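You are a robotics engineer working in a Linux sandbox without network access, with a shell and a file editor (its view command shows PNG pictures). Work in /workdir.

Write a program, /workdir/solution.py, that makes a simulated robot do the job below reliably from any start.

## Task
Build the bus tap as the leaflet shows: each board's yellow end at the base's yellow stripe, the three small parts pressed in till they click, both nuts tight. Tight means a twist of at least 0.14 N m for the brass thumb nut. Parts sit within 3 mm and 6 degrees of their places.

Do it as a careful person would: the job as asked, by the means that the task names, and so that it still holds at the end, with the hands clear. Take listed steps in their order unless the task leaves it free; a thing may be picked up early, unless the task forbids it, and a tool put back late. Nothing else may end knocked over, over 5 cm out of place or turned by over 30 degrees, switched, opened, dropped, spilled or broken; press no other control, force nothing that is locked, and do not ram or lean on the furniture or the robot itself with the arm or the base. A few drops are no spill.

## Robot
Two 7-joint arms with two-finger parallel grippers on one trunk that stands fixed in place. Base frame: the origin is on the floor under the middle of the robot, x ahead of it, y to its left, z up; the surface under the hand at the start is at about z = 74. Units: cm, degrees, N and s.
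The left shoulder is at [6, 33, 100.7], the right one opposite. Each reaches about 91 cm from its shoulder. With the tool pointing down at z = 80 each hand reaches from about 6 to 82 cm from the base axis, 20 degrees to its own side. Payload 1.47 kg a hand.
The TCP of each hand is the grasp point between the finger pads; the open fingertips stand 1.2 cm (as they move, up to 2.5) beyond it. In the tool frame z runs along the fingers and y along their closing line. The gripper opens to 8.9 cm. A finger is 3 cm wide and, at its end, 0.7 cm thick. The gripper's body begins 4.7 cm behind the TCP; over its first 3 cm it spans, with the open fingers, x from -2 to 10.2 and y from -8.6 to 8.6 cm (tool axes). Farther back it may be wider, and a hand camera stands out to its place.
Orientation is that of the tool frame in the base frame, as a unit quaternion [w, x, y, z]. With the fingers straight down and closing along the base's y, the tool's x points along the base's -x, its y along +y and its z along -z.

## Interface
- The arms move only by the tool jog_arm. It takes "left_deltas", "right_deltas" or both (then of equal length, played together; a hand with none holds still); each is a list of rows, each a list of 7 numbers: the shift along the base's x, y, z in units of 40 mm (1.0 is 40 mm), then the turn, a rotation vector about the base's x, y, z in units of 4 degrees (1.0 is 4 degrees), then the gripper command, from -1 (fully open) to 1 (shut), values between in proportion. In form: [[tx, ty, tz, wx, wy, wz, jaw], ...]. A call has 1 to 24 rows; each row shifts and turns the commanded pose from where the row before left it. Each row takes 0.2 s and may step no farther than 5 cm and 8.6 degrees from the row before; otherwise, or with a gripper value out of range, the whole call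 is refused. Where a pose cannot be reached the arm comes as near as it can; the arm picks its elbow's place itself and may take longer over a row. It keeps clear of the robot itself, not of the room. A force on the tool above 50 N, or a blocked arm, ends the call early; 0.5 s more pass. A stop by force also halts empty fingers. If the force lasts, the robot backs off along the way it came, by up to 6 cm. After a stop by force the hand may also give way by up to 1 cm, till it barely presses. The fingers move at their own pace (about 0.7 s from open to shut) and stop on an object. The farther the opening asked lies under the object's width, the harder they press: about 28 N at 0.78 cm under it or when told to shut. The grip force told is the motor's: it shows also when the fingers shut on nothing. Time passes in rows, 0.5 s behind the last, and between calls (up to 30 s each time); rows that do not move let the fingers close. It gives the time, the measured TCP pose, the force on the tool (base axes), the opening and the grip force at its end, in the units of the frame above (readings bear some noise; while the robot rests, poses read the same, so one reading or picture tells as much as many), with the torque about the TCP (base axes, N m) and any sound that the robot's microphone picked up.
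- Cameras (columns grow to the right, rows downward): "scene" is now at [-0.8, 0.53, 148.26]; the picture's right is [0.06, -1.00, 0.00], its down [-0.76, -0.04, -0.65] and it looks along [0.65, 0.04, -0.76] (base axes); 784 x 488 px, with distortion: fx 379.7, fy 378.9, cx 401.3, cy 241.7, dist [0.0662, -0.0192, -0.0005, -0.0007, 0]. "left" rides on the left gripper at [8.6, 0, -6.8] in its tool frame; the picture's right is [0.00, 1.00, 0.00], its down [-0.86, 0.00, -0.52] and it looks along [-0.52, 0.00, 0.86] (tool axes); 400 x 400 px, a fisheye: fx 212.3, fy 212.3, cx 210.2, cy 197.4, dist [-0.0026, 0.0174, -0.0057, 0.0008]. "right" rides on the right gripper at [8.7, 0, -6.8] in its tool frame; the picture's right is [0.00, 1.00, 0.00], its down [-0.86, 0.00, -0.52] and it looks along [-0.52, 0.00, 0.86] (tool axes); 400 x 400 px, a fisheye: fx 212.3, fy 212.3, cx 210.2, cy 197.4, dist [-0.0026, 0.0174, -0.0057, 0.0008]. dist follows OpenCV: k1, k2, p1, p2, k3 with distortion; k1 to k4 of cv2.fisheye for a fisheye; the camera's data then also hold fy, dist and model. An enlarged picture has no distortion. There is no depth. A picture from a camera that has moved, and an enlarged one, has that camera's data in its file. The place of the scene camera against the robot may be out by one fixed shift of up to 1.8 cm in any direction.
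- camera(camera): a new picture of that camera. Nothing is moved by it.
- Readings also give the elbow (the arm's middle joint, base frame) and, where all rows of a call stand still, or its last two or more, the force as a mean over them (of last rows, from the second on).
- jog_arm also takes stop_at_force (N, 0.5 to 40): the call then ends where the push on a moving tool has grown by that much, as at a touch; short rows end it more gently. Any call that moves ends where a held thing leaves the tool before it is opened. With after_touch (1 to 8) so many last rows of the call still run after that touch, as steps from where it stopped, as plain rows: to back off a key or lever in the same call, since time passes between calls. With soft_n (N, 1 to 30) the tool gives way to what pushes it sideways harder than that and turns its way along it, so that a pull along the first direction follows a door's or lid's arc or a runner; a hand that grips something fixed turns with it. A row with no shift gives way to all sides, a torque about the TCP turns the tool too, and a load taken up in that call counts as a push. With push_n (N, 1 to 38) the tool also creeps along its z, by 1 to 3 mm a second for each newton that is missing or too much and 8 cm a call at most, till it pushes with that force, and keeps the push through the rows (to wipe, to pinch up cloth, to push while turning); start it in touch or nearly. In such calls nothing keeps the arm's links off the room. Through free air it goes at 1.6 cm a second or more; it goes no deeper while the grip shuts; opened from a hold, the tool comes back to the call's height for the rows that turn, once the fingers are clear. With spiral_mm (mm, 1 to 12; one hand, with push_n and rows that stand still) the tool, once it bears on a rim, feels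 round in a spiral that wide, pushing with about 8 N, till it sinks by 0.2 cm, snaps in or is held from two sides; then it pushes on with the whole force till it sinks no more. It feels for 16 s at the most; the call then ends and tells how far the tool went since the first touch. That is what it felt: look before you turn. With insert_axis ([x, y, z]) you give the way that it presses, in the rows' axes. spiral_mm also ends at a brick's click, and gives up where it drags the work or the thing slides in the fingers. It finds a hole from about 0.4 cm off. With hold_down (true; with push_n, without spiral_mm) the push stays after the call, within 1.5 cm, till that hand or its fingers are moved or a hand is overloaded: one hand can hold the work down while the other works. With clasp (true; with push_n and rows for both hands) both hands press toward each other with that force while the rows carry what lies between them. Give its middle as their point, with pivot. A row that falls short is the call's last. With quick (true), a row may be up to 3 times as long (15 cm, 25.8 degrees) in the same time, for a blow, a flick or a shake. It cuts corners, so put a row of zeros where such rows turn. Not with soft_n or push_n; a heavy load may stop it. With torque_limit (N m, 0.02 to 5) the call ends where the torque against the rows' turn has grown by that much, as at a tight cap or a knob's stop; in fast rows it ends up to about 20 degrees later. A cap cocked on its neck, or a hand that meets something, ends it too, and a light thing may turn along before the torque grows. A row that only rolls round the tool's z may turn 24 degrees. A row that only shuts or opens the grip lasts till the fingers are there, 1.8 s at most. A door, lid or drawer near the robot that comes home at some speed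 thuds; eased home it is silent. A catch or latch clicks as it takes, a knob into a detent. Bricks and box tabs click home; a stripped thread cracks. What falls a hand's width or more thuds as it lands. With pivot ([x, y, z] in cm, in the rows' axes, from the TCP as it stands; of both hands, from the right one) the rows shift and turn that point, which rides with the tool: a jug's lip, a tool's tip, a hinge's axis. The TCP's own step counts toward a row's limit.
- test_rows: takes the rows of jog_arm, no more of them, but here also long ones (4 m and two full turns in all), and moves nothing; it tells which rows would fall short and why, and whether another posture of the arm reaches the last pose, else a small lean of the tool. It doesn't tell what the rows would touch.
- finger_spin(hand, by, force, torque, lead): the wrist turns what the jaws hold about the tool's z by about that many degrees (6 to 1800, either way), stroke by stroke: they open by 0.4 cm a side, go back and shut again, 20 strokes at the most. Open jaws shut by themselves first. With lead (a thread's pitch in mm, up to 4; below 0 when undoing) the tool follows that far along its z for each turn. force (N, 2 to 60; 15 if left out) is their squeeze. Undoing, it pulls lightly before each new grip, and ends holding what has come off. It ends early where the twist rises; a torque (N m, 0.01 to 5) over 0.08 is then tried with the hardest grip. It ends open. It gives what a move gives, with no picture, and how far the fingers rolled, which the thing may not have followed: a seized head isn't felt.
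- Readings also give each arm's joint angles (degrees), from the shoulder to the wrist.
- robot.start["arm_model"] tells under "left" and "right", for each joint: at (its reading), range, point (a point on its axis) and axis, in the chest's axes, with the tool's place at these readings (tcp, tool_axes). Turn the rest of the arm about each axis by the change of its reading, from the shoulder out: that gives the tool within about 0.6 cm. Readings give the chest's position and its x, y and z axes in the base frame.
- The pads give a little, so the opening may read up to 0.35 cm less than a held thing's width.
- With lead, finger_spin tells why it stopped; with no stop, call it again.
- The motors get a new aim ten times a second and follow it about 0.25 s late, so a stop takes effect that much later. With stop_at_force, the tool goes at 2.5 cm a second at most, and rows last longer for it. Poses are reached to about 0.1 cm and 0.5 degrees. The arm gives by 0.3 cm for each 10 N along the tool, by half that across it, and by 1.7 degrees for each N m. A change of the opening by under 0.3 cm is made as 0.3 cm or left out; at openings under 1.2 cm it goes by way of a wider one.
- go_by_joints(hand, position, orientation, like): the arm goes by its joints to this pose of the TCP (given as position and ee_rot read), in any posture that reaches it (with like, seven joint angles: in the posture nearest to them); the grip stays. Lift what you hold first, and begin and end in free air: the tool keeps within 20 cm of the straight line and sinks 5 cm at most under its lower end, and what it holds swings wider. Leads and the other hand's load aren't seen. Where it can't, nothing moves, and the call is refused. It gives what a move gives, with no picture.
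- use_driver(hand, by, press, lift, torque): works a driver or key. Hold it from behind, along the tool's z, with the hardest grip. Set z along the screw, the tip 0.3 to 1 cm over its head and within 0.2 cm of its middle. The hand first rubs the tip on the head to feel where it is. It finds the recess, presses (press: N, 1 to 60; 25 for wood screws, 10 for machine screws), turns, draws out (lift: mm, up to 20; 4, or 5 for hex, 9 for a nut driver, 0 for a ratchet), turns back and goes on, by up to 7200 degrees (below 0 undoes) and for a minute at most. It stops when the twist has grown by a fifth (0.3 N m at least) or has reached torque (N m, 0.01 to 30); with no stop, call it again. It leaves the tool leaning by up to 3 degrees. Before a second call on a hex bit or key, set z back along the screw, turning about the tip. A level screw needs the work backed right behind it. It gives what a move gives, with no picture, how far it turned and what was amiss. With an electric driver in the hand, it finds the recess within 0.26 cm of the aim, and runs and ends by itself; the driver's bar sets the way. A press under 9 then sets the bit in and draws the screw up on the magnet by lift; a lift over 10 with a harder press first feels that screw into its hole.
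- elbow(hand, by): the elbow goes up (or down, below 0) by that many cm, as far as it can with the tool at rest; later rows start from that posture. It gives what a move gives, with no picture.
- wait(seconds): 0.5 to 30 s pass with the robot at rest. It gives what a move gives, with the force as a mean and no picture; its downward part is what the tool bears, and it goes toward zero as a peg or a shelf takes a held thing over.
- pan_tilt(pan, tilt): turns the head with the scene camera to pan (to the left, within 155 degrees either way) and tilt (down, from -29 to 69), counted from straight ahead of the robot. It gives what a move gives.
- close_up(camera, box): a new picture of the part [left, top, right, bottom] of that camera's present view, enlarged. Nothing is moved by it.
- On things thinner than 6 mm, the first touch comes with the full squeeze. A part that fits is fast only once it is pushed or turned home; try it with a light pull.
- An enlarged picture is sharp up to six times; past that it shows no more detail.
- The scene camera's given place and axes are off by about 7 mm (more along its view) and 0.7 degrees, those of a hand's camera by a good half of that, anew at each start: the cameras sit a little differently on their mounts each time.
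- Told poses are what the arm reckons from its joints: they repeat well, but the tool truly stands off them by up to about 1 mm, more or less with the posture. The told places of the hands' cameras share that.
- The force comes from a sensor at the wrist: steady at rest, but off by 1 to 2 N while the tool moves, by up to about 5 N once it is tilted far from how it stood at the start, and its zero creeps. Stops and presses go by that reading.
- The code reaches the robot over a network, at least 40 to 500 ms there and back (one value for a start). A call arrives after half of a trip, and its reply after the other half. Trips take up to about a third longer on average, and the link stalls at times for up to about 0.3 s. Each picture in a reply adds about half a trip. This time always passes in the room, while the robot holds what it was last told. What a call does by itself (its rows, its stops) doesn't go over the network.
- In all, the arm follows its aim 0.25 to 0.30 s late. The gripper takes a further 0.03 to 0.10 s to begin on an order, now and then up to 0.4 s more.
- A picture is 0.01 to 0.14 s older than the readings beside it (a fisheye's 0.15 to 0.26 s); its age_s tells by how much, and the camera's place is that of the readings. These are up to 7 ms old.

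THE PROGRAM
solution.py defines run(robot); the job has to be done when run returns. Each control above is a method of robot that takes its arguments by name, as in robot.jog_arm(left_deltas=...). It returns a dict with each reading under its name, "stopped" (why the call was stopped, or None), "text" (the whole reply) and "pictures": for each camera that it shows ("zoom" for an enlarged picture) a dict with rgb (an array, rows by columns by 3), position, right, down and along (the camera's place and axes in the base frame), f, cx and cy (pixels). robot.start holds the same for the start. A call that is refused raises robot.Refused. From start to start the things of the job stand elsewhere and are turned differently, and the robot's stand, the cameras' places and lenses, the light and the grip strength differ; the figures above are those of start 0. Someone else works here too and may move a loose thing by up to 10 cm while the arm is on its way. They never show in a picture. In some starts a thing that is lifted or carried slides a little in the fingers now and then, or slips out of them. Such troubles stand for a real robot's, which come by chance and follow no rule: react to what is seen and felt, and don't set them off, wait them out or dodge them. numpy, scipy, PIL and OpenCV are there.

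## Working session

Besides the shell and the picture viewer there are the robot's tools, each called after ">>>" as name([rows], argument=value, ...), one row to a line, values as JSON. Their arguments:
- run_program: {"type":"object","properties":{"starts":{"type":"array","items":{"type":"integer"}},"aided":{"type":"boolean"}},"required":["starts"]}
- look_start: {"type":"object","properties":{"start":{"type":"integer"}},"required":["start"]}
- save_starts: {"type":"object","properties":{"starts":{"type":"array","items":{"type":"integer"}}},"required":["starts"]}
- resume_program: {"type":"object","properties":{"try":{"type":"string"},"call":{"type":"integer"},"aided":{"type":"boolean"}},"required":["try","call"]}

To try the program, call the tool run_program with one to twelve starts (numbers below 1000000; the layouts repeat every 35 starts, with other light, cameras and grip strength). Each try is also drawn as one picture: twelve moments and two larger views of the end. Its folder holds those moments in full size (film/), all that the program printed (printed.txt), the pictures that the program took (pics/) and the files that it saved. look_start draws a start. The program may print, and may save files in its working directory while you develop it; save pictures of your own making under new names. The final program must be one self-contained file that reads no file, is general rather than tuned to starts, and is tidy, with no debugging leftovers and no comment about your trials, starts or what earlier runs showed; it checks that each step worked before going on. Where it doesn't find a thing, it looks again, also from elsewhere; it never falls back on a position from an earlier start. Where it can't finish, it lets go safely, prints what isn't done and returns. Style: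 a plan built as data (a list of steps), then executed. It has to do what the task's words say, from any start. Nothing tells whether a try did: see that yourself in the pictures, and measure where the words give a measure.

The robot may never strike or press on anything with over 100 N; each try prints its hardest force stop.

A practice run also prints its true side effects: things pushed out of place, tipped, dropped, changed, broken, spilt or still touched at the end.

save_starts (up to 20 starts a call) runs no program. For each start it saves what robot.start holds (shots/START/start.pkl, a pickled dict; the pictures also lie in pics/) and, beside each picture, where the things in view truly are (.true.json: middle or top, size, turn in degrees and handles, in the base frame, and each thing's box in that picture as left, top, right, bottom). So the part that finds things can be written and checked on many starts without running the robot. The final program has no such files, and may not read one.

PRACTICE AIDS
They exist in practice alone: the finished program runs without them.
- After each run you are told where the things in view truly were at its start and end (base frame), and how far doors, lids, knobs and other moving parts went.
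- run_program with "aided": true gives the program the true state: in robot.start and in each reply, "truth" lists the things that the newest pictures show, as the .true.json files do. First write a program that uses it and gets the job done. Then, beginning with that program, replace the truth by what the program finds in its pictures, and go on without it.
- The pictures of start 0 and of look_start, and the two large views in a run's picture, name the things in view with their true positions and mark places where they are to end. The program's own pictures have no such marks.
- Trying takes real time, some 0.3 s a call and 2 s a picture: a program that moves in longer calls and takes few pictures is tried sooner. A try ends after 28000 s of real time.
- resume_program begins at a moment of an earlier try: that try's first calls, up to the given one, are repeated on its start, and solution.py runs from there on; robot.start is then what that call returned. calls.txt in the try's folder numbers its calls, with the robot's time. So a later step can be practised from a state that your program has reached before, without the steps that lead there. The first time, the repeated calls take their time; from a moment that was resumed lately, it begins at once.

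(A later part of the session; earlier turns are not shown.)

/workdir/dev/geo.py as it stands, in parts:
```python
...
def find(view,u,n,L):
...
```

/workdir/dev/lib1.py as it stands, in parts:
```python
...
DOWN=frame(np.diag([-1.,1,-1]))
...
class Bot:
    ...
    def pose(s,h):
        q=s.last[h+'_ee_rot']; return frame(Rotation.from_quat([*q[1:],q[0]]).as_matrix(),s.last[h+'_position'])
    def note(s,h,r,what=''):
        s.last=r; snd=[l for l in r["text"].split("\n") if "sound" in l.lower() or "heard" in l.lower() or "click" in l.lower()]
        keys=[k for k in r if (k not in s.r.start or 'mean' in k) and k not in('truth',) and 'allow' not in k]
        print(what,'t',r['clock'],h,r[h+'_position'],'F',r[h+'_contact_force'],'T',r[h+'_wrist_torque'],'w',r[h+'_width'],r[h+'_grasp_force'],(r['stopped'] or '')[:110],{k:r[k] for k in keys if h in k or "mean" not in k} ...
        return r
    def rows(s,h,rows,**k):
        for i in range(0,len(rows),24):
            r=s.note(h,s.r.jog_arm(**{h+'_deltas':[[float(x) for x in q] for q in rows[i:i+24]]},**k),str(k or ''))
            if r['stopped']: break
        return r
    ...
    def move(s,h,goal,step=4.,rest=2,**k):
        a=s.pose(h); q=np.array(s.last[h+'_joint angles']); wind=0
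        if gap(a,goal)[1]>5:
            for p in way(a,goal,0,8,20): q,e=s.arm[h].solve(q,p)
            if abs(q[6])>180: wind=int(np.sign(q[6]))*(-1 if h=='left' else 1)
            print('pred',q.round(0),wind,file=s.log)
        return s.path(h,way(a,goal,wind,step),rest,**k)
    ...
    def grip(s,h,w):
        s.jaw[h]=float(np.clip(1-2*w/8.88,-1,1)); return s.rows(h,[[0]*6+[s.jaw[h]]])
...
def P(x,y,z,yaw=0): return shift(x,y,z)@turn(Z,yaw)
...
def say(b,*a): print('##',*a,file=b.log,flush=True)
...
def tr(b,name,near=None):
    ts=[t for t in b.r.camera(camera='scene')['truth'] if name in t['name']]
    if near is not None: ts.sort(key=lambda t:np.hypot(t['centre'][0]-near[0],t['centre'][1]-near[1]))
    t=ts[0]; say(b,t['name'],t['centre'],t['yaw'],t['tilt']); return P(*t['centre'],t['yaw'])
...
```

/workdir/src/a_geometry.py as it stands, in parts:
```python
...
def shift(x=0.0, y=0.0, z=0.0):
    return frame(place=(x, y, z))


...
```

```bash
cd /workdir/runs/016_start1; grep -v "62.9, 2.7" log.txt | sed "s/'right_mean force': \[[^]]*\]//" | cut -c1-220 | grep -v "^left"
```

```text
spin t 370.6 right [55.82, -5.5, 85.0] F [-0.5, 0.3, 0.6] T [-0.06, -0.06, 0.0] w 3.13 0.1  {, 'fingers rolled': 330.0, 'strokes': 3} 
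## brass thumb nut [55.8, -5.3, 82.2] 18.0 0
spin t 398.6 right [55.93, -5.43, 84.97] F [-0.4, 0.1, 0.0] T [-0.03, -0.03, 0.0] w 3.13 0.1  {, 'fingers rolled': 330.0, 'strokes': 4} 
## brass thumb nut [55.8, -5.4, 82.2] 47.0 0
spin t 417.6 right [55.82, -5.53, 84.88] F [-0.4, 0.6, 0.1] T [-0.09, -0.04, 0.01] w 3.13 0.0  {, 'fingers rolled': 330.0, 'strokes': 3} 
## brass thumb nut [55.8, -5.4, 82.1] 76.0 0
spin t 444.5 right [55.92, -5.66, 84.88] F [-0.4, 0.5, 0.4] T [-0.08, -0.04, 0.0] w 3.13 0.0  {, 'fingers rolled': 330.0, 'strokes': 3} 
## brass thumb nut [55.8, -5.4, 82.0] 105.0 0
spin t 471.5 right [55.88, -5.58, 84.76] F [-0.3, 0.4, 0.5] T [-0.07, -0.04, 0.01] w 3.13 0.1  {, 'fingers rolled': 330.0, 'strokes': 3} 
## brass thumb nut [55.8, -5.5, 81.9] 134.0 0
spin t 497.8 right [55.88, -5.62, 84.66] F [-0.4, 0.3, 0.2] T [-0.05, -0.04, 0.01] w 3.13 0.1  {, 'fingers rolled': 330.0, 'strokes': 3} 
## brass thumb nut [55.8, -5.5, 81.9] 164.0 0
## clock: 497.8
right_position: [55.88, -5.62, 84.66]
right_ee_rot: [-0.014, 1.0, -0.013, 0.005]
right_contact_force: [-0.4, 0.3, 0.2]
right_mean force: [-0.37, 0.45, 0.38]
right_wrist_torque: [-0.05, -0.04, 0.01]
right_width: 3.13
right_grasp_force: 0.1
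right_joint angles: [153.6, -53.4, -108.0, 100.1, -54.3, 67.9, 62.5]
right_elbow: [30.2, -39.41, 116.9]
chest position: [0.01, -0.0, 100.7]
chest axes: [[1.0, 0.0, 0.0], [0.0, 1.0, 0.0], [0.0, 0.0, 1.0]]
head pan, tilt: [8.5, 57.8]
fingers rolled: 330.0
strokes: 3
 t 499.4 right [55.88, -5.62, 84.67] F [-0.5, 0.5, 0.5] T [-0.08, -0.06, 0.01] w 2.0 28.0  {} 
 t 501.1 right [55.88, -5.62, 84.67] F [-0.3, 0.4, 0.2] T [-0.05, -0.05, 0.02] w 2.0 28.2  {} 
 t 502.7 right [55.87, -5.62, 84.67] F [-0.4, 0.8, 0.5] T [-0.08, -0.03, -0.01] w 2.0 28.2  {} 
    bus tap base [53.8, -1.2, 78.2] -90.0 0 [74.2, 82.2]
    brass thumb nut [55.8, -5.5, 81.9] 156.0 0 [81.2, 82.6]
 t 504.6 right [55.87, -5.62, 84.67] F [-0.3, 0.4, 0.4] T [-0.05, -0.02, 0.0] w 2.0 27.8  {} 
 t 506.2 right [55.87, -5.61, 84.66] F [-0.3, 0.5, 0.6] T [-0.09, -0.02, 0.0] w 2.0 27.6  {} 
    bus tap base [53.8, -1.2, 78.2] -90.0 0 [74.2, 82.2]
    brass thumb nut [55.8, -5.5, 81.9] 148.0 0 [81.2, 82.6]
 t 508.2 right [55.86, -5.61, 84.66] F [-0.5, 0.6, 0.4] T [-0.07, -0.05, -0.01] w 2.0 27.8  {} 
 t 509.8 right [55.86, -5.61, 84.66] F [-0.4, 0.6, 0.5] T [-0.07, -0.06, 0.0] w 2.0 28.0  {} 
    bus tap base [53.8, -1.2, 78.2] -90.0 0 [74.2, 82.2]
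    brass thumb nut [55.8, -5.5, 81.9] 140.0 0 [81.2, 82.6]
 t 511.8 right [55.86, -5.6, 84.66] F [-0.5, 0.4, 0.3] T [-0.07, -0.05, -0.01] w 2.0 27.8  {} 
 t 513.4 right [55.86, -5.6, 84.66] F [-0.4, 0.2, 0.3] T [-0.04, -0.01, 0.02] w 2.0 28.0  {} 
    bus tap base [53.8, -1.2, 78.2] -90.0 0 [74.2, 82.2]
    brass thumb nut [55.8, -5.5, 81.9] 132.0 0 [81.2, 82.6]
 t 515.4 right [55.85, -5.59, 84.66] F [-0.4, 0.7, 0.4] T [-0.05, -0.01, 0.0] w 2.0 28.0  {} 
 t 517.0 right [55.85, -5.59, 84.66] F [-0.3, 0.7, 0.6] T [-0.07, -0.04, 0.0] w 2.0 27.6  {} 
    bus tap base [53.8, -1.2, 78.2] -90.0 0 [74.2, 82.2]
    brass thumb nut [55.8, -5.5, 81.9] 125.0 0 [81.2, 82.6]
 t 519.0 right [55.85, -5.58, 84.66] F [-0.3, 0.3, 0.5] T [-0.06, -0.01, 0.0] w 2.0 27.8  {} 
 t 520.7 right [55.85, -5.58, 84.66] F [-0.2, 0.4, 0.6] T [-0.08, -0.03, 0.0] w 2.0 27.8  {} 
    bus tap base [53.8, -1.2, 78.2] -90.0 0 [74.2, 82.2]
    brass thumb nut [55.8, -5.5, 81.9] 116.0 0 [81.2, 82.6]
 t 522.6 right [55.85, -5.58, 84.66] F [-0.2, 0.8, 0.5] T [-0.09, -0.02, 0.0] w 2.0 28.0  {} 
 t 524.2 right [55.85, -5.57, 84.66] F [-0.2, 0.9, 0.6] T [-0.07, 0.0, -0.01] w 2.0 27.4  {} 
    bus tap base [53.8, -1.2, 78.2] -90.0 0 [74.2, 82.2]
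    brass thumb nut [55.8, -5.5, 81.9] 108.0 0 [81.2, 82.6]
 t 526.2 right [55.85, -5.57, 84.66] F [-0.3, 0.4, 0.4] T [-0.07, -0.04, -0.01] w 2.0 27.9  {} 
 t 527.8 right [55.84, -5.57, 84.67] F [-0.2, 0.3, 0.3] T [-0.05, -0.03, -0.01] w 2.0 27.9  {} 
    bus tap base [53.8, -1.2, 78.2] -90.0 0 [74.2, 82.2]
    brass thumb nut [55.8, -5.5, 81.9] 101.0 0 [81.2, 82.6]
 t 529.8 right [55.84, -5.58, 84.67] F [-0.2, 3.1, 0.4] T [-0.07, -0.02, -0.01] w 2.0 27.4  {} 
 t 531.4 right [55.84, -5.59, 84.67] F [0.1, 3.0, 0.4] T [-0.06, -0.01, -0.01] w 2.0 27.7  {} 
    bus tap base [53.9, -1.2, 78.2] -91.0 0 [74.2, 82.2]
    brass thumb nut [55.8, -5.5, 81.8] 92.0 0 [81.1, 82.5]
 t 533.4 right [55.84, -5.59, 84.67] F [-0.5, 1.1, 0.5] T [-0.07, -0.04, -0.01] w 2.0 28.5  {} 
 t 535.0 right [55.85, -5.58, 84.67] F [0.2, 0.7, 0.6] T [-0.05, 0.04, 0.0] w 2.0 28.4  {} 
    bus tap base [53.9, -1.2, 78.2] -91.0 0 [74.2, 82.2]
    brass thumb nut [55.8, -5.5, 81.8] 84.0 0 [81.1, 82.5]
 t 537.0 right [55.85, -5.58, 84.67] F [-0.4, 0.7, 0.5] T [-0.08, -0.04, 0.0] w 2.0 28.2  {} 
 t 538.6 right [55.85, -5.57, 84.67] F [-0.1, 0.5, 0.6] T [-0.04, 0.02, 0.0] w 2.0 28.3  {} 
    bus tap base [53.9, -1.2, 78.2] -91.0 0 [74.2, 82.2]
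    brass thumb nut [55.8, -5.5, 81.8] 76.0 0 [81.1, 82.5]
 t 540.6 right [55.85, -5.57, 84.67] F [0.1, 3.1, 0.4] T [0.01, 0.03, 0.0] w 2.0 28.1  {} 
 t 542.1 right [55.85, -5.57, 84.67] F [-0.4, 1.1, 0.6] T [-0.08, -0.01, 0.0] w 2.0 28.3  {} 
    bus tap base [53.9, -1.2, 78.2] -91.0 0 [74.2, 82.2]
    brass thumb nut [55.8, -5.5, 81.8] 69.0 0 [81.1, 82.5]
 t 544.1 right [55.86, -5.57, 84.67] F [0.2, 2.9, 0.6] T [-0.05, 0.0, 0.02] w 2.0 27.5  {} 
 t 545.8 right [55.86, -5.57, 84.67] F [-0.4, 1.0, 0.5] T [-0.06, -0.02, -0.02] w 2.0 27.6  {} 
    bus tap base [53.9, -1.2, 78.2] -91.0 0 [74.2, 82.2]
    brass thumb nut [55.8, -5.5, 81.8] 60.0 0 [81.1, 82.5]
 t 547.8 right [55.86, -5.57, 84.67] F [-0.4, 3.0, 0.4] T [-0.05, -0.05, 0.0] w 2.0 27.6  {} 
 t 549.4 right [55.87, -5.57, 84.67] F [-0.5, 1.0, 0.3] T [-0.05, -0.01, -0.01] w 2.0 28.3  {} 
    bus tap base [53.9, -1.2, 78.2] -91.0 0 [74.2, 82.2]
    brass thumb nut [55.8, -5.5, 81.8] 52.0 0 [81.1, 82.5]
 t 551.3 right [55.87, -5.57, 84.67] F [-0.4, 0.7, 0.6] T [-0.06, -0.02, -0.01] w 2.0 28.0  {} 
 t 552.9 right [55.88, -5.57, 84.67] F [0.0, 2.8, 0.7] T [-0.02, 0.0, 0.0] w 2.0 28.3  {} 
    bus tap base [53.9, -1.2, 78.2] -91.0 0 [74.2, 82.2]
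    brass thumb nut [55.8, -5.5, 81.8] 44.0 0 [81.1, 82.5]
```

```bash
cd /workdir; cat > /tmp/exp.py <<'EOF'
def run(robot):
    b=Bot(robot); h='right'
    for i in range(36):
        r=b.rows(h,[[0,0,0,0,0,-.5,1]]+[[0]*6+[1]]*3); 
        if i%4==3: tr(b,'base'); tr(b,'nut',(55.8,-5.3)); say(b,round(np.degrees(np.arctan2(*b.pose(h)[1::-1,0])),1))
        if abs(r[h+'_wrist_torque'][2])>.9 or r.get('heard'): break
EOF
cat src/a_geometry.py dev/lib1.py /tmp/exp.py > solution.py; tail -1 runs/016_start1/calls.txt
```

```text
267 553.2 s camera
```

>>> resume_program(try="016_start1", call=267, aided=true)

```text
start 1: the program ran to its end; ended at 619 s after 54 calls; force stops 0; side effects: none; picture: runs/017_start1/film.png
truly, at the start (base frame, cm): bus tap base middle [54.0, -1.0, 78.2], turned -90.0 degrees; black interface board middle [56.9, 24.6, 76.1], turned -1.0 degrees; green driver board middle [57.1, 33.4, 76.1], turned -1.0 degrees; brown perfboard middle [47.0, 14.7, 74.9], turned -172.0 degrees; white spacer bar middle [70.9, -26.9, 75.4], turned -30.0 degrees; white spacer bar middle [51.1, -20.9, 75.4], turned -44.0 degrees; white spacer bar middle [51.7, -13.6, 75.4], turned 43.0 degrees; white spacer bar middle [35.5, -24.3, 75.2], turned 36.0 degrees; blue transceiver module middle [57.3, -13.6, 75.2], turned 178.0 degrees; red isolator module middle [42.1, -2.8, 75.0], turned -79.0 degrees; purple resistor plug middle [57.7, -21.0, 74.8], turned 154.0 degrees; brass thumb nut middle [62.9, 2.7, 74.9], turned -33.0 degrees; brass thumb nut middle [61.9, -4.9, 74.9], turned -8.0 degrees; teal battery cell middle [53.3, -38.5, 78.1], turned -90.0 degrees; teal battery cell middle [57.3, -38.5, 78.1], turned -90.0 degrees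; teal battery cell middle [51.3, -43.3, 78.1], turned -90.0 degrees
truly, at the end (base frame, cm): bus tap base middle [54.2, -4.7, 78.2], turned -95.0 degrees; black interface board middle [54.1, -4.4, 76.3], turned -95.0 degrees; green driver board middle [54.3, -4.4, 78.8], turned -95.0 degrees; brown perfboard middle [54.2, -4.3, 81.6], turned -95.0 degrees; white spacer bar middle [54.6, -0.4, 79.7], turned -95.0 degrees; white spacer bar middle [53.8, -8.9, 79.7], turned -95.0 degrees; white spacer bar middle [53.9, -9.0, 77.2], turned -95.0 degrees; white spacer bar middle [54.5, -0.4, 77.1], turned -95.0 degrees; blue transceiver module middle [59.4, -17.8, 75.2], turned 160.0 degrees; purple resistor plug middle [57.7, -21.0, 74.8], turned 154.0 degrees; brass thumb nut middle [62.9, 2.7, 74.9], turned -33.0 degrees; brass thumb nut middle [55.8, -9.1, 81.8], turned 20.0 degrees; module stand middle [64.8, -17.6, 74.8], turned -90.0 degrees; leaflet middle [79.4, -0.8, 87.5], turned -87.0 degrees; teal battery cell middle [57.3, -38.5, 78.1], turned -90.0 degrees; teal battery cell middle [53.3, -38.5, 78.1], turned -90.0 degrees
```

```bash
cd /workdir/runs/017_start1; sed "s/'right_mean force': \[[^]]*\]//; s/right \[[^]]*\]//" log.txt | cut -c1-120 
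```

```text
 t 554.9  F [-0.5, 1.2, 0.7] T [-0.04, -0.02, 0.01] w 2.0 27.8  {} 
 t 556.5  F [-0.3, 0.7, 0.7] T [-0.05, -0.09, 0.01] w 2.0 27.9  {} 
 t 558.1  F [-0.2, 0.7, 0.7] T [-0.04, 0.0, 0.01] w 2.0 27.9  {} 
 t 559.8  F [-0.3, -0.8, 0.5] T [-0.05, 0.0, 0.01] w 2.0 27.7  {} 
## bus tap base [54.0, -1.3, 78.2] -92.0 0
## brass thumb nut [55.9, -5.7, 81.9] 37.0 0
## -128.9
 t 563.0  F [0.2, -1.3, 0.7] T [-0.04, -0.02, 0.02] w 2.0 28.3  {} 
 t 564.5  F [-0.1, -0.3, -0.3] T [-0.08, -0.01, 0.02] w 2.0 27.6  {} 
 t 566.3  F [-0.4, 0.4, -1.5] T [-0.14, -0.07, 0.0] w 2.0 27.6  {} 
 t 567.9  F [-0.1, 0.2, -0.6] T [0.0, -0.08, 0.02] w 2.0 28.2  {} 
## bus tap base [54.0, -1.7, 78.3] -92.0 1
## brass thumb nut [55.8, -6.0, 82.0] 34.0 1
## -131.2
 t 570.2  F [-0.4, 0.7, -3.9] T [-0.19, -0.09, 0.02] w 2.0 27.9  {} 
 t 571.8  F [0.0, 1.2, -3.7] T [-0.13, -0.09, 0.0] w 2.0 27.9  {} 
 t 573.4  F [-0.1, -0.2, -3.5] T [-0.2, -0.07, 0.01] w 2.0 28.2  {} 
 t 575.0  F [-0.2, 0.7, -3.9] T [-0.09, -0.08, 0.02] w 2.0 28.0  {} 
## bus tap base [54.0, -2.2, 78.4] -93.0 1
## brass thumb nut [55.8, -6.5, 82.1] 32.0 1
## -133.7
 t 577.4  F [-0.1, 0.1, -3.3] T [-0.15, -0.1, 0.01] w 2.0 28.0  {} 
 t 579.0  F [-0.4, 0.5, -4.1] T [-0.17, -0.08, 0.03] w 2.0 28.4  {} 
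 t 580.5  F [-0.1, 0.3, -3.8] T [-0.19, -0.06, 0.01] w 2.0 28.1  {} 
 t 582.2  F [-0.3, -0.5, -2.5] T [-0.1, -0.1, 0.01] w 2.0 28.2  {} 
## bus tap base [54.0, -2.8, 78.6] -94.0 3
## brass thumb nut [55.8, -7.0, 82.4] 29.0 3
## -136.8
 t 584.6  F [-0.3, 0.3, -3.6] T [-0.14, -0.06, 0.03] w 2.0 28.0  {} 
 t 586.3  F [-0.1, 0.0, -3.3] T [-0.13, -0.09, 0.0] w 2.0 27.6  {} 
 t 587.9  F [-0.4, -0.5, -3.2] T [-0.1, -0.08, 0.02] w 2.0 27.6  {} 
 t 589.5  F [-0.3, 0.1, -4.2] T [-0.2, -0.07, 0.02] w 2.0 27.8  {} 
## bus tap base [54.0, -3.3, 78.7] -95.0 3
## brass thumb nut [55.7, -7.5, 82.5] 26.0 3
## -139.7
 t 591.8  F [0.0, -0.3, -3.8] T [-0.2, -0.08, 0.0] w 2.0 27.5  {} 
 t 593.4  F [-0.3, -0.4, -4.0] T [-0.23, -0.12, -0.01] w 2.0 27.4  {} 
 t 595.0  F [-0.1, 0.7, -4.2] T [-0.15, -0.07, 0.02] w 2.0 28.4  {} 
 t 596.6  F [0.0, -0.3, -3.9] T [-0.19, -0.03, 0.02] w 2.0 27.4  {} 
## bus tap base [54.0, -3.8, 78.8] -96.0 4
## brass thumb nut [55.7, -8.0, 82.6] 23.0 4
## -142.8
 t 598.9  F [-0.2, 0.5, -4.0] T [-0.18, -0.06, 0.03] w 2.0 28.0  {} 
 t 600.5  F [-0.1, 0.1, -3.9] T [-0.25, -0.04, 0.01] w 2.0 27.7  {} 
 t 602.1  F [0.0, -0.1, -3.4] T [-0.18, -0.08, -0.01] w 2.0 27.7  {} 
 t 603.7  F [-0.2, 0.2, -4.2] T [-0.11, -0.04, 0.03] w 2.0 28.3  {} 
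## bus tap base [54.0, -4.2, 78.8] -97.0 5
## brass thumb nut [55.6, -8.5, 82.7] 20.0 5
## -145.5
 t 606.1  F [-0.1, 0.4, -2.9] T [-0.1, -0.04, 0.04] w 2.0 28.4  {} 
 t 607.7  F [-0.1, 0.4, -3.4] T [-0.1, -0.08, 0.02] w 2.0 27.6  {} 
 t 609.3  F [-0.7, 0.3, -2.4] T [-0.06, -0.01, 0.02] w 1.97 28.1  {} 
 t 610.6  F [0.1, 0.2, 0.6] T [-0.05, 0.04, 0.01] w 0.0 21.0 stopped in row 4 (right hand): the held thing left the tool
## bus tap base [54.2, -4.7, 78.2] -95.0 0
## brass thumb nut [55.8, -9.1, 81.8] 20.0 0
## -148.7
 t 613.7  F [0.0, 0.4, 0.6] T [-0.09, 0.01, 0.01] w 0.0 21.5  {} 
 t 615.3  F [-0.3, 0.2, 0.4] T [-0.04, -0.02, 0.0] w 0.0 21.0  {} 
 t 616.9  F [0.0, 0.4, 0.1] T [-0.08, 0.02, 0.01] w 0.0 21.2  {} 
 t 618.5  F [0.0, 0.3, 0.5] T [-0.06, 0.02, 0.01] w 0.0 20.9  {} 
## bus tap base [54.2, -4.7, 78.2] -95.0 0
## brass thumb nut [55.8, -9.1, 81.8] 20.0 0
## -151.7
```

View /workdir/runs/017_start1/film.png

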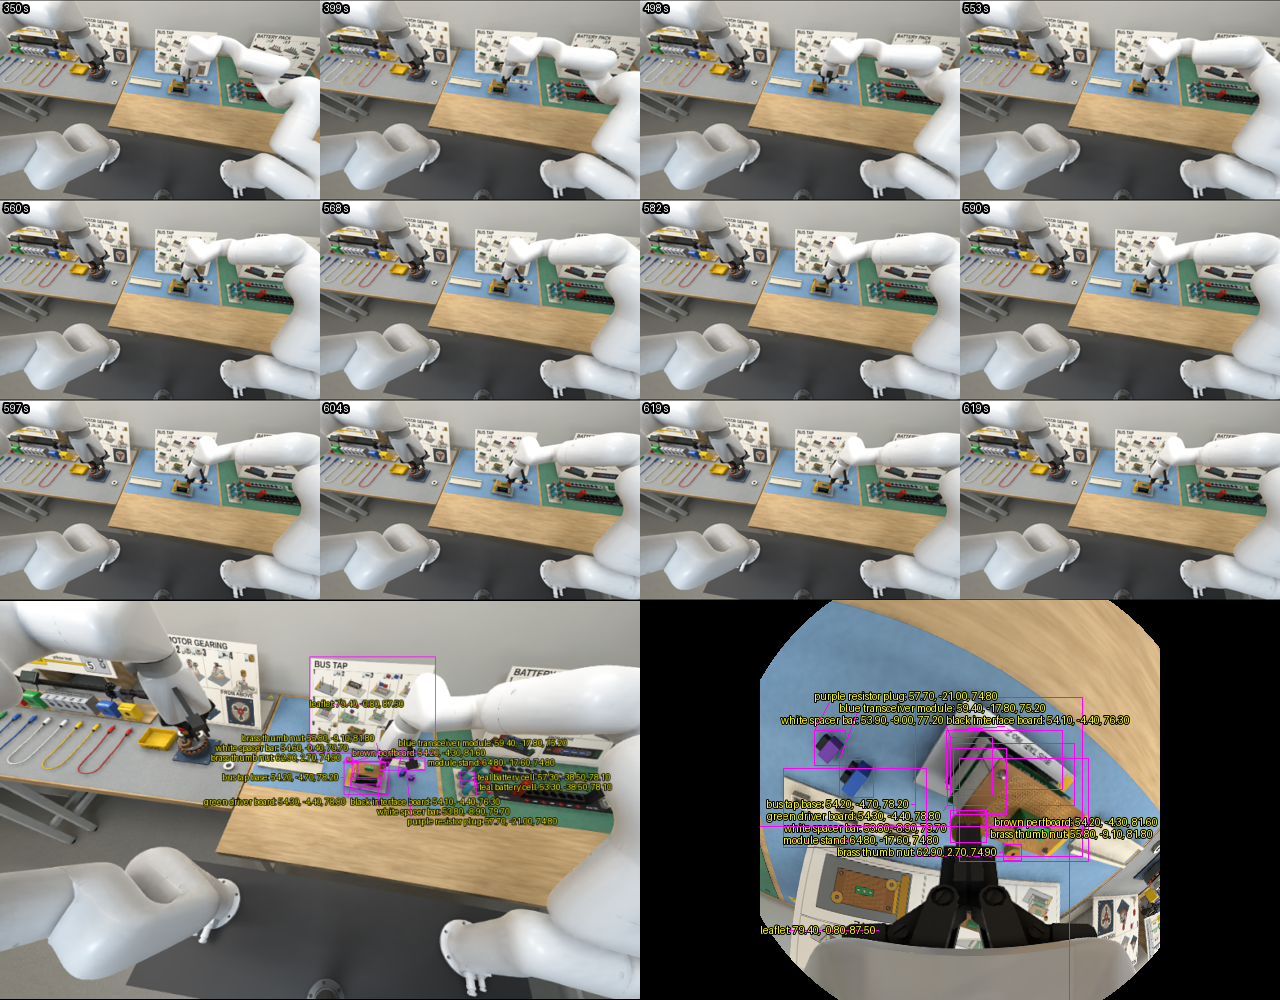

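```bash
cd /workdir; cat > /tmp/exp.py <<'EOF'
def run(robot):
    b=Bot(robot); h='right'; b.jaw[h]=.3
    b.rows(h,[[0,0,0,0,0,5,.3]]*8)
    N=tr(b,'nut',(55.8,-5.3)); T=P(*N[:3,3],-20)@shift(0,0,2.2)@DOWN; b.move(h,T); b.move(h,T); b.grip(h,0); say(b,b.last[h+'_joint angles'])
    r=b.rows(h,[[0,0,0,0,0,-1.5,1]]*24,torque_limit=.05); say(b,b.last[h+'_joint angles'])
    if not r['stopped']: r=b.rows(h,[[0,0,0,0,0,-1,1]]*15,torque_limit=.05)
    for i in range(32):
        r=b.rows(h,[[0,0,0,0,0,-.5,1]]+[[0]*6+[1]]*3); 
        if i%4==3: tr(b,'base'); tr(b,'nut',(55.8,-5.3)); say(b,round(np.degrees(np.arctan2(*b.pose(h)[1::-1,0])),1),b.last[h+'_joint angles'])
        if abs(r[h+'_wrist_torque'][2])>.9 or r.get('heard'): break
EOF
cat src/a_geometry.py dev/lib1.py /tmp/exp.py > solution.py; sed -n 220,224p runs/016_start1/calls.txt
```

```text
220 497.8 s finger_spin
221 498.1 s camera
222 499.4 s jog_arm
223 501.1 s jog_arm
224 502.7 s jog_arm
```

>>> resume_program(try="016_start1", call=221, aided=true)

```text
start 1: the program ran to its end; ended at 577 s after 55 calls; force stops 0; side effects: tap nut2 is still touched; picture: runs/018_start1/film.png
truly, at the start (base frame, cm): bus tap base middle [54.0, -1.0, 78.2], turned -90.0 degrees; black interface board middle [56.9, 24.6, 76.1], turned -1.0 degrees; green driver board middle [57.1, 33.4, 76.1], turned -1.0 degrees; brown perfboard middle [47.0, 14.7, 74.9], turned -172.0 degrees; white spacer bar middle [70.9, -26.9, 75.4], turned -30.0 degrees; white spacer bar middle [51.1, -20.9, 75.4], turned -44.0 degrees; white spacer bar middle [51.7, -13.6, 75.4], turned 43.0 degrees; white spacer bar middle [35.5, -24.3, 75.2], turned 36.0 degrees; blue transceiver module middle [57.3,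 -13.6, 75.2], turned 178.0 degrees; red isolator module middle [42.1, -2.8, 75.0], turned -79.0 degrees; purple resistor plug middle [57.7, -21.0, 74.8], turned 154.0 degrees; brass thumb nut middle [62.9, 2.7, 74.9], turned -33.0 degrees; brass thumb nut middle [61.9, -4.9, 74.9], turned -8.0 degrees; teal battery cell middle [53.3, -38.5, 78.1], turned -90.0 degrees; teal battery cell middle [57.3, -38.5, 78.1], turned -90.0 degrees; teal battery cell middle [51.3, -43.3, 78.1], turned -90.0 degrees
truly, at the end (base frame, cm): bus tap base middle [53.9, -1.0, 78.2], turned -91.0 degrees; black interface board middle [53.8, -0.8, 76.3], turned -91.0 degrees; green driver board middle [53.8, -0.7, 78.8], turned -91.0 degrees; brown perfboard middle [53.8, -0.7, 81.7], turned -91.0 degrees; white spacer bar middle [53.9, 3.3, 79.7], turned -91.0 degrees; white spacer bar middle [53.8, -5.3, 79.8], turned -91.0 degrees; white spacer bar middle [53.8, -5.3, 77.2], turned -91.0 degrees; white spacer bar middle [53.9, 3.3, 77.2], turned -91.0 degrees; blue transceiver module middle [59.4, -17.8, 75.2], turned 160.0 degrees; purple resistor plug middle [57.7, -21.0, 74.8], turned 154.0 degrees; brass thumb nut middle [62.9, 2.7, 74.9], turned -33.0 degrees; brass thumb nut middle [55.8, -5.3, 81.8], turned -102.0 degrees; module stand middle [64.8, -17.6, 74.8], turned -90.0 degrees; leaflet middle [79.4, -0.8, 87.5], turned -87.0 degrees; board rest middle [57.2, 24.6, 74.9], turned -91.0 degrees; new gear middle [52.2, 47.1, 74.8], turned -90.0 degrees
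```

```bash
cd /workdir/runs/018_start1; sed "s/'right_mean force': \[[^]]*\]//; s/right \[[^]]*\]//" log.txt | cut -c1-190 
```

```text
 t 500.6  F [-0.3, 0.3, 0.3] T [-0.04, -0.03, 0.01] w 3.13 0.1   
## brass thumb nut [55.8, -5.5, 81.9] 164.0 0
 t 502.5  F [-0.5, 0.5, 0.4] T [-0.07, -0.07, 0.01] w 3.13 0.1  {} 
 t 503.9  F [-0.3, 0.3, 0.3] T [-0.06, -0.03, 0.01] w 3.13 0.0  {} 
 t 505.1  F [-0.3, -0.4, 0.7] T [-0.09, -0.02, 0.0] w 2.03 27.5  {} 
## [151.8, -69.3, -95.2, 97.7, -70.0, 82.2, -92.9]
{'torque_limit': 0.05} t 513.9  F [1.4, -3.2, 1.0] T [0.0, 0.01, 0.03] w 2.03 27.9   
## [154.4, -55.7, -107.1, 98.9, -57.0, 70.8, 46.5]
{'torque_limit': 0.05} t 518.5  F [-0.8, -3.9, 1.8] T [-0.04, -0.04, 0.03] w 2.03 27.8   
 t 520.1  F [1.4, -2.7, 0.7] T [-0.09, -0.05, 0.0] w 2.03 28.2  {} 
 t 521.8  F [1.9, -2.6, 0.6] T [-0.14, -0.06, 0.0] w 2.03 28.2  {} 
 t 523.4  F [-0.2, -3.8, 1.3] T [-0.12, -0.06, 0.03] w 2.03 27.7  {} 
 t 525.0  F [1.0, -2.7, 0.5] T [-0.12, -0.02, 0.02] w 2.03 27.9  {} 
## bus tap base [53.8, -1.1, 78.2] -91.0 0
## brass thumb nut [55.7, -5.5, 81.8] -47.0 0
## -52.2 [158.6, -47.9, -115.6, 99.4, -48.0, 65.1, 110.4]
 t 527.3  F [0.5, -3.1, 0.3] T [-0.16, -0.04, 0.03] w 2.03 27.6  {} 
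 t 528.9  F [0.5, -2.3, 0.7] T [-0.05, -0.07, 0.01] w 2.03 27.6  {} 
 t 530.6  F [0.5, -2.1, 0.4] T [-0.07, -0.03, -0.01] w 2.03 27.6  {} 
 t 532.2  F [0.6, -1.8, 0.5] T [-0.19, -0.04, 0.03] w 2.03 27.5  {} 
## bus tap base [53.8, -1.1, 78.2] -91.0 0
## brass thumb nut [55.7, -5.4, 81.8] -55.0 0
## -60.0 [159.1, -47.1, -116.6, 99.4, -46.9, 64.4, 117.6]
 t 534.8  F [1.0, -1.3, 0.3] T [-0.09, -0.03, -0.02] w 2.03 28.1  {} 
 t 536.4  F [0.5, -2.3, 0.6] T [-0.11, -0.06, 0.01] w 2.03 28.2  {} 
 t 538.0  F [0.5, -1.8, 0.7] T [-0.04, -0.05, -0.01] w 2.03 27.9  {} 
 t 539.6  F [0.7, -1.9, 0.5] T [-0.15, -0.01, 0.03] w 2.03 27.9  {} 
## bus tap base [53.8, -1.0, 78.2] -91.0 0
## brass thumb nut [55.7, -5.3, 81.8] -63.0 0
## -67.8 [159.7, -46.3, -117.7, 99.5, -45.7, 63.8, 124.9]
 t 542.0  F [-0.6, -1.6, 0.5] T [-0.02, -0.07, 0.03] w 2.03 27.9  {} 
 t 544.4  F [-0.5, 0.5, 0.7] T [-0.09, -0.02, 0.02] w 2.03 27.9  {} 
 t 546.0  F [-0.3, 0.5, 0.2] T [-0.06, -0.02, 0.0] w 2.03 27.9  {} 
 t 547.6  F [-0.4, 0.1, 0.5] T [-0.03, 0.0, 0.02] w 2.03 27.7  {} 
## bus tap base [53.8, -1.0, 78.2] -91.0 0
## brass thumb nut [55.7, -5.3, 81.9] -70.0 0
## -75.7 [160.2, -45.3, -118.7, 99.7, -44.6, 63.1, 132.2]
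 t 550.0  F [0.0, -0.2, 0.4] T [-0.06, -0.04, -0.01] w 2.03 27.8  {} 
 t 551.5  F [-0.3, 0.3, 0.6] T [-0.06, -0.01, 0.02] w 2.03 28.0  {} 
 t 553.1  F [-0.5, 0.4, 0.5] T [-0.05, -0.01, 0.03] w 2.03 28.1  {} 
 t 554.7  F [-0.4, 0.5, 0.5] T [-0.02, -0.03, 0.01] w 2.03 27.8  {} 
## bus tap base [53.8, -1.0, 78.2] -91.0 0
## brass thumb nut [55.7, -5.3, 81.9] -79.0 0
## -83.9 [160.9, -44.5, -119.8, 99.8, -43.4, 62.5, 139.7]
 t 557.0  F [0.0, 0.0, 0.6] T [-0.05, -0.06, -0.01] w 2.03 27.7  {} 
 t 558.6  F [-0.4, 0.0, 0.5] T [-0.02, -0.03, 0.02] w 2.03 28.2  {} 
 t 560.2  F [-0.6, 0.3, 0.3] T [-0.05, -0.05, 0.01] w 2.03 28.3  {} 
 t 561.8  F [-0.5, 0.4, 0.3] T [-0.06, -0.04, 0.02] w 2.03 28.1  {} 
## bus tap base [53.8, -1.0, 78.2] -91.0 0
## brass thumb nut [55.7, -5.3, 81.8] -87.0 0
## -91.9 [161.5, -43.6, -121.0, 100.0, -42.3, 61.8, 147.2]
 t 564.1  F [-0.1, 0.1, 0.6] T [-0.09, -0.05, -0.01] w 2.03 27.5  {} 
 t 565.7  F [-0.3, 0.3, 0.5] T [-0.03, -0.02, 0.02] w 2.03 29.0  {} 
 t 567.2  F [-0.4, 0.1, 0.5] T [0.01, -0.04, 0.02] w 2.03 27.6  {} 
 t 568.9  F [-0.4, 0.3, 0.5] T [-0.02, -0.04, 0.01] w 2.03 28.1  {} 
## bus tap base [53.8, -1.0, 78.2] -91.0 0
## brass thumb nut [55.7, -5.3, 81.8] -94.0 0
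## -99.7 [162.2, -42.8, -122.1, 100.1, -41.2, 61.2, 154.3]
 t 571.2  F [-0.5, 0.0, 0.4] T [-0.01, -0.04, 0.0] w 2.03 27.6  {} 
 t 572.8  F [-0.3, 0.4, 0.5] T [-0.06, -0.02, 0.01] w 2.03 27.3  {} 
 t 574.4  F [-0.3, 0.2, 0.2] T [0.0, -0.01, 0.01] w 2.03 27.8  {} 
 t 576.0  F [-0.2, 0.0, 0.6] T [-0.02, -0.04, 0.01] w 2.03 28.4  {} 
## bus tap base [53.9, -1.0, 78.2] -91.0 0
## brass thumb nut [55.8, -5.3, 81.8] -102.0 0
## -107.8 [162.9, -42.1, -123.3, 100.1, -40.0, 60.5, 161.8]
```

```bash
cd /workdir; cat > /tmp/exp.py <<'EOF'
def run(robot):
    b=Bot(robot); h='right'; b.grip(h,3.3)
    b.rows(h,[[0,0,0,0,0,5.8,b.jaw[h]]]*12); say(b,b.last[h+'_joint angles'],b.last[h+'_elbow'])
    b.note(h,robot.elbow(hand=h,by=15)); say(b,b.last[h+'_joint angles'],b.last[h+'_elbow'],b.last['text'][-200:])
    N=tr(b,'nut',(55.8,-5.3)); T=P(*N[:3,3],-10)@shift(0,0,2.2)@DOWN; b.move(h,T); b.move(h,T); b.grip(h,0); say(b,b.last[h+'_joint angles'])
    r=b.rows(h,[[0,0,0,0,0,-2.2,1]]*24,torque_limit=.05); say(b,b.last[h+'_joint angles'])
    for i in range(32):
        r=b.rows(h,[[0,0,0,0,0,-.75,1]]+[[0]*6+[1]]*3); 
        if i%4==3: tr(b,'base'); tr(b,'nut',(55.8,-5.3)); say(b,round(np.degrees(np.arctan2(*b.pose(h)[1::-1,0])),1),b.last[h+'_joint angles'])
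        if abs(r[h+'_wrist_torque'][2])>.9 or r.get('heard'): break
EOF
cat src/a_geometry.py dev/lib1.py /tmp/exp.py > solution.py
```

```text
(no output)
```

>>> resume_program(try="018_start1", call=276, aided=true)

```text
start 1: the program ran to its end; ended at 652 s after 56 calls; force stops 0; side effects: tap nut2 is still touched; picture: runs/019_start1/film.png
truly, at the start (base frame, cm): bus tap base middle [54.0, -1.0, 78.2], turned -90.0 degrees; black interface board middle [56.9, 24.6, 76.1], turned -1.0 degrees; green driver board middle [57.1, 33.4, 76.1], turned -1.0 degrees; brown perfboard middle [47.0, 14.7, 74.9], turned -172.0 degrees; white spacer bar middle [70.9, -26.9, 75.4], turned -30.0 degrees; white spacer bar middle [51.1, -20.9, 75.4], turned -44.0 degrees; white spacer bar middle [51.7, -13.6, 75.4], turned 43.0 degrees; white spacer bar middle [35.5, -24.3, 75.2], turned 36.0 degrees; blue transceiver module middle [57.3, -13.6, 75.2], turned 178.0 degrees; red isolator module middle [42.1, -2.8, 75.0], turned -79.0 degrees; purple resistor plug middle [57.7, -21.0, 74.8], turned 154.0 degrees; brass thumb nut middle [62.9, 2.7, 74.9], turned -33.0 degrees; brass thumb nut middle [61.9, -4.9, 74.9], turned -8.0 degrees; teal battery cell middle [53.3, -38.5, 78.1], turned -90.0 degrees; teal battery cell middle [57.3, -38.5, 78.1], turned -90.0 degrees; teal battery cell middle [51.3, -43.3, 78.1], turned -90.0 degrees
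truly, at the end (base frame, cm): bus tap base middle [53.9, -1.0, 78.2], turned -91.0 degrees; black interface board middle [53.8, -0.8, 76.3], turned -92.0 degrees; green driver board middle [53.9, -0.7, 78.8], turned -91.0 degrees; brown perfboard middle [53.9, -0.7, 81.6], turned -91.0 degrees; white spacer bar middle [54.0, 3.3, 79.7], turned -91.0 degrees; white spacer bar middle [53.8, -5.3, 79.7], turned -91.0 degrees; white spacer bar middle [53.7, -5.3, 77.2], turned -92.0 degrees; white spacer bar middle [54.0, 3.3, 77.2], turned -91.0 degrees; blue transceiver module middle [59.4, -17.8, 75.2], turned 160.0 degrees; purple resistor plug middle [57.7, -21.0, 74.8], turned 154.0 degrees; brass thumb nut middle [62.9, 2.7, 74.9], turned -33.0 degrees; brass thumb nut middle [55.8, -5.4, 81.8], turned 21.0 degrees; module stand middle [64.8, -17.6, 74.8], turned -90.0 degrees; leaflet middle [79.4, -0.8, 87.5], turned -87.0 degrees; board rest middle [57.2, 24.6, 74.9], turned -91.0 degrees; new gear middle [52.2, 47.1, 74.8], turned -90.0 degrees
```

```bash
cd /workdir/runs/019_start1; sed "s/'right_mean force': \[[^]]*\]//; s/right \[[^]]*\]//" log.txt | cut -c1-160 
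```

```text
 t 578.7  F [-0.4, 0.2, 0.5] T [-0.03, -0.04, 0.0] w 3.36 0.0  {} 
 t 582.0  F [-0.1, 0.5, 0.3] T [-0.06, 0.01, 0.01] w 3.36 0.1   
## [151.7, -69.9, -94.7, 97.4, -70.2, 82.8, -103.4] [32.8, -41.49, 110.4]
 t 583.6  F [-0.2, 0.1, 0.2] T [-0.01, 0.0, 0.01] w 3.36 0.1  {'right hand out of reach, approached as far as the arm can': 'row 1'} 
## [171.4, -35.3, -135.5, 101.0, -28.8, 56.0, -123.2] [26.28, -32.39, 122.51] 
right hand out of reach, approached as far as the arm can: row 1
chest position: [0.01, -0.0, 100.7]
chest axes: [[1.0, -0.0001, 0.0], [0.0001, 1.0, 0.0], [0.0, 0.0, 1.0]]
head pan, tilt: [8.5, 57.8]
## brass thumb nut [55.8, -5.4, 81.8] -102.0 0
 t 585.5  F [0.3, 0.3, 0.4] T [-0.05, 0.06, 0.01] w 3.36 0.1  {} 
 t 586.9  F [-0.1, 0.2, 0.2] T [-0.04, 0.01, 0.0] w 3.36 0.0  {} 
 t 588.0  F [-0.3, -1.9, 0.8] T [-0.04, 0.01, -0.01] w 2.03 27.8  {} 
## [170.4, -36.6, -133.7, 100.6, -31.2, 56.9, -121.0]
{'torque_limit': 0.05} t 594.7  F [0.8, -0.7, 0.4] T [0.02, 0.02, 0.0] w 2.03 27.7 stopped in row 20 (right hand): the torque grew by the amount asked; the comm
## [164.2, -40.8, -125.5, 100.6, -38.3, 59.0, 43.3]
 t 596.3  F [0.0, -0.1, 0.6] T [-0.06, 0.0, 0.02] w 2.03 27.6  {} 
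 t 597.9  F [0.0, 0.0, 0.6] T [-0.03, 0.02, 0.01] w 2.03 28.1  {} 
 t 599.5  F [-0.5, -0.1, 0.5] T [-0.07, -0.02, 0.01] w 2.03 28.2  {} 
 t 601.1  F [-0.4, 0.2, 0.8] T [-0.05, -0.01, 0.03] w 2.03 28.0  {} 
## bus tap base [53.8, -1.1, 78.2] -91.0 0
## brass thumb nut [55.7, -5.4, 81.8] 85.0 0
## -2.1 [164.4, -40.5, -125.8, 100.7, -38.0, 58.8, 55.0]
 t 603.5  F [-0.2, 0.0, 0.6] T [-0.01, 0.0, 0.01] w 2.03 27.6  {} 
 t 605.1  F [-0.1, 0.2, 0.6] T [-0.06, 0.02, 0.02] w 2.03 28.0  {} 
 t 606.6  F [-0.3, 0.0, 0.7] T [-0.04, 0.0, 0.02] w 2.03 28.2  {} 
 t 608.2  F [-0.2, 0.3, 0.6] T [-0.06, 0.02, 0.02] w 2.03 27.9  {} 
## bus tap base [53.8, -1.1, 78.2] -91.0 0
## brass thumb nut [55.7, -5.4, 81.8] 73.0 0
## -14.3 [164.7, -40.2, -126.3, 100.8, -37.7, 58.6, 66.9]
 t 610.6  F [-0.2, 0.3, 0.8] T [-0.05, 0.01, 0.03] w 2.03 27.9  {} 
 t 612.1  F [-0.8, -0.1, 0.7] T [-0.06, -0.04, 0.03] w 2.03 27.6  {} 
 t 613.8  F [-0.3, 0.1, 0.5] T [-0.04, 0.01, 0.02] w 2.03 28.1  {} 
 t 615.4  F [-0.5, 0.2, 0.6] T [-0.07, -0.02, 0.03] w 2.03 27.8  {} 
## bus tap base [53.8, -1.1, 78.2] -91.0 0
## brass thumb nut [55.7, -5.4, 81.8] 61.0 0
## -26.2 [164.9, -40.0, -126.5, 100.9, -37.5, 58.4, 78.7]
 t 617.9  F [-1.2, -2.3, 1.6] T [-0.04, -0.08, 0.02] w 2.03 27.4  {} 
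 t 619.5  F [-0.4, -0.1, 0.6] T [-0.04, -0.04, 0.0] w 2.03 27.8  {} 
 t 621.0  F [-1.2, -2.3, 1.0] T [-0.09, -0.07, 0.03] w 2.03 27.9  {} 
 t 622.6  F [-1.4, -0.7, 0.5] T [-0.05, -0.05, 0.02] w 2.03 27.9  {} 
## bus tap base [53.8, -1.0, 78.2] -92.0 0
## brass thumb nut [55.7, -5.4, 81.8] 49.0 0
## -38.2 [164.4, -40.6, -125.6, 100.8, -38.5, 59.0, 91.4]
 t 625.0  F [-1.5, 0.2, 0.6] T [-0.06, -0.06, 0.06] w 2.03 28.4  {} 
 t 626.6  F [-2.7, -0.6, 1.1] T [-0.06, 0.02, 0.07] w 2.03 27.8  {} 
 t 628.2  F [-1.7, 0.1, 0.5] T [-0.04, -0.11, 0.07] w 2.03 27.6  {} 
 t 629.8  F [-3.2, -0.8, 1.8] T [-0.09, -0.01, 0.08] w 2.03 27.8  {} 
## bus tap base [53.8, -1.0, 78.2] -92.0 0
## brass thumb nut [55.7, -5.4, 81.8] 38.0 0
## -50.2 [164.6, -40.5, -125.9, 100.6, -37.9, 59.0, 103.0]
 t 632.2  F [-1.9, -1.5, 1.1] T [-0.07, -0.06, 0.08] w 2.03 28.0  {} 
 t 633.8  F [-1.7, -1.6, 0.9] T [-0.06, -0.02, 0.1] w 2.03 27.8  {} 
 t 635.4  F [-3.2, -1.5, 1.7] T [-0.08, 0.02, 0.1] w 2.03 28.0  {} 
 t 637.0  F [-2.7, -1.6, 0.6] T [-0.13, -0.02, 0.1] w 2.03 28.1  {} 
## bus tap base [53.8, -1.0, 78.2] -92.0 0
## brass thumb nut [55.7, -5.4, 81.8] 29.0 0
## -62.2 [165.1, -40.4, -126.4, 100.3, -37.8, 59.4, 115.0]
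 t 639.3  F [-1.7, -2.4, 0.3] T [-0.08, 0.0, 0.11] w 2.03 28.0  {} 
 t 640.9  F [-1.9, -1.5, 0.5] T [-0.07, -0.05, 0.08] w 2.03 27.5  {} 
 t 642.5  F [-0.8, 0.6, 0.4] T [-0.11, -0.02, 0.07] w 2.0 28.2  {} 
 t 644.1  F [-0.2, 0.6, 0.5] T [-0.07, -0.03, 0.06] w 2.0 27.8  {} 
## bus tap base [53.9, -1.0, 78.2] -91.0 0
## brass thumb nut [55.8, -5.4, 81.8] 29.0 0
## -74.3 [165.4, -40.4, -126.7, 100.1, -37.6, 59.4, 126.9]
 t 646.4  F [-0.8, 0.4, 0.6] T [-0.07, -0.05, 0.1] w 2.0 27.7  {} 
 t 648.0  F [-1.2, 0.2, 0.7] T [-0.07, -0.07, 0.09] w 2.0 27.8  {} 
 t 649.6  F [-0.9, 0.0, 1.0] T [-0.1, -0.02, 0.12] w 2.0 27.9  {} 
 t 651.2  F [-0.4, 1.0, 0.6] T [-0.1, -0.05, 0.12] w 2.0 28.1  {} 
## bus tap base [53.9, -1.0, 78.2] -91.0 0
## brass thumb nut [55.8, -5.4, 81.8] 21.0 0
## -86.0 [165.5, -40.1, -126.9, 100.4, -37.3, 59.0, 138.5]
```

```bash
cd /workdir; cat > /tmp/exp.py <<'EOF'
def run(robot):
    b=Bot(robot); h='right'; b.grip(h,3.3)
    b.rows(h,[[0,0,0,0,0,5.8,b.jaw[h]]]*10)
    for tq in (.14,.18,.22,.26,.3,.4,.5,.7):
        r=b.note(h,robot.finger_spin(hand=h,by=120,force=60,torque=tq,lead=.8),f'spin {tq}'); say(b,r['text'][r['text'].find('fingers rolled'):].replace('\n','; '),r[h+'_joint angles'])
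        tr(b,'base'); tr(b,'nut',(55.8,-5.3))
EOF
cat src/a_geometry.py dev/lib1.py /tmp/exp.py > solution.py
```

```text
(no output)
```

>>> resume_program(try="019_start1", call=332, aided=true)

```text
start 1: the program ran to its end; ended at 778 s after 26 calls; force stops 0; side effects: none; picture: runs/020_start1/film.png
truly, at the start (base frame, cm): bus tap base middle [54.0, -1.0, 78.2], turned -90.0 degrees; black interface board middle [56.9, 24.6, 76.1], turned -1.0 degrees; green driver board middle [57.1, 33.4, 76.1], turned -1.0 degrees; brown perfboard middle [47.0, 14.7, 74.9], turned -172.0 degrees; white spacer bar middle [70.9, -26.9, 75.4], turned -30.0 degrees; white spacer bar middle [51.1, -20.9, 75.4], turned -44.0 degrees; white spacer bar middle [51.7, -13.6, 75.4], turned 43.0 degrees; white spacer bar middle [35.5, -24.3, 75.2], turned 36.0 degrees; blue transceiver module middle [57.3, -13.6, 75.2], turned 178.0 degrees; red isolator module middle [42.1, -2.8, 75.0], turned -79.0 degrees; purple resistor plug middle [57.7, -21.0, 74.8], turned 154.0 degrees; brass thumb nut middle [62.9, 2.7, 74.9], turned -33.0 degrees; brass thumb nut middle [61.9, -4.9, 74.9], turned -8.0 degrees; teal battery cell middle [53.3, -38.5, 78.1], turned -90.0 degrees; teal battery cell middle [57.3, -38.5, 78.1], turned -90.0 degrees; teal battery cell middle [51.3, -43.3, 78.1], turned -90.0 degrees
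truly, at the end (base frame, cm): bus tap base middle [60.7, -3.7, 78.2], turned 160.0 degrees; black interface board middle [60.9, -3.7, 76.3], turned 160.0 degrees; green driver board middle [61.0, -3.8, 78.8], turned 161.0 degrees; brown perfboard middle [61.0, -3.8, 81.6], turned 160.0 degrees; white spacer bar middle [64.7, -5.1, 79.7], turned 160.0 degrees; white spacer bar middle [56.7, -2.3, 79.7], turned 160.0 degrees; white spacer bar middle [56.6, -2.2, 77.2], turned 160.0 degrees; white spacer bar middle [64.8, -5.2, 77.2], turned 160.0 degrees; blue transceiver module middle [59.4, -17.8, 75.2], turned 160.0 degrees; purple resistor plug middle [57.7, -21.0, 74.8], turned 154.0 degrees; brass thumb nut middle [69.2, -5.1, 74.9], turned 56.0 degrees; brass thumb nut middle [55.9, -4.1, 81.8], turned -101.0 degrees; module stand middle [64.4, -18.9, 74.8], turned -89.0 degrees; leaflet middle [79.6, -0.8, 87.5], turned -87.0 degrees; board rest middle [57.2, 24.6, 74.9], turned -91.0 degrees; new gear middle [52.2, 47.1, 74.8], turned -90.0 degrees
```

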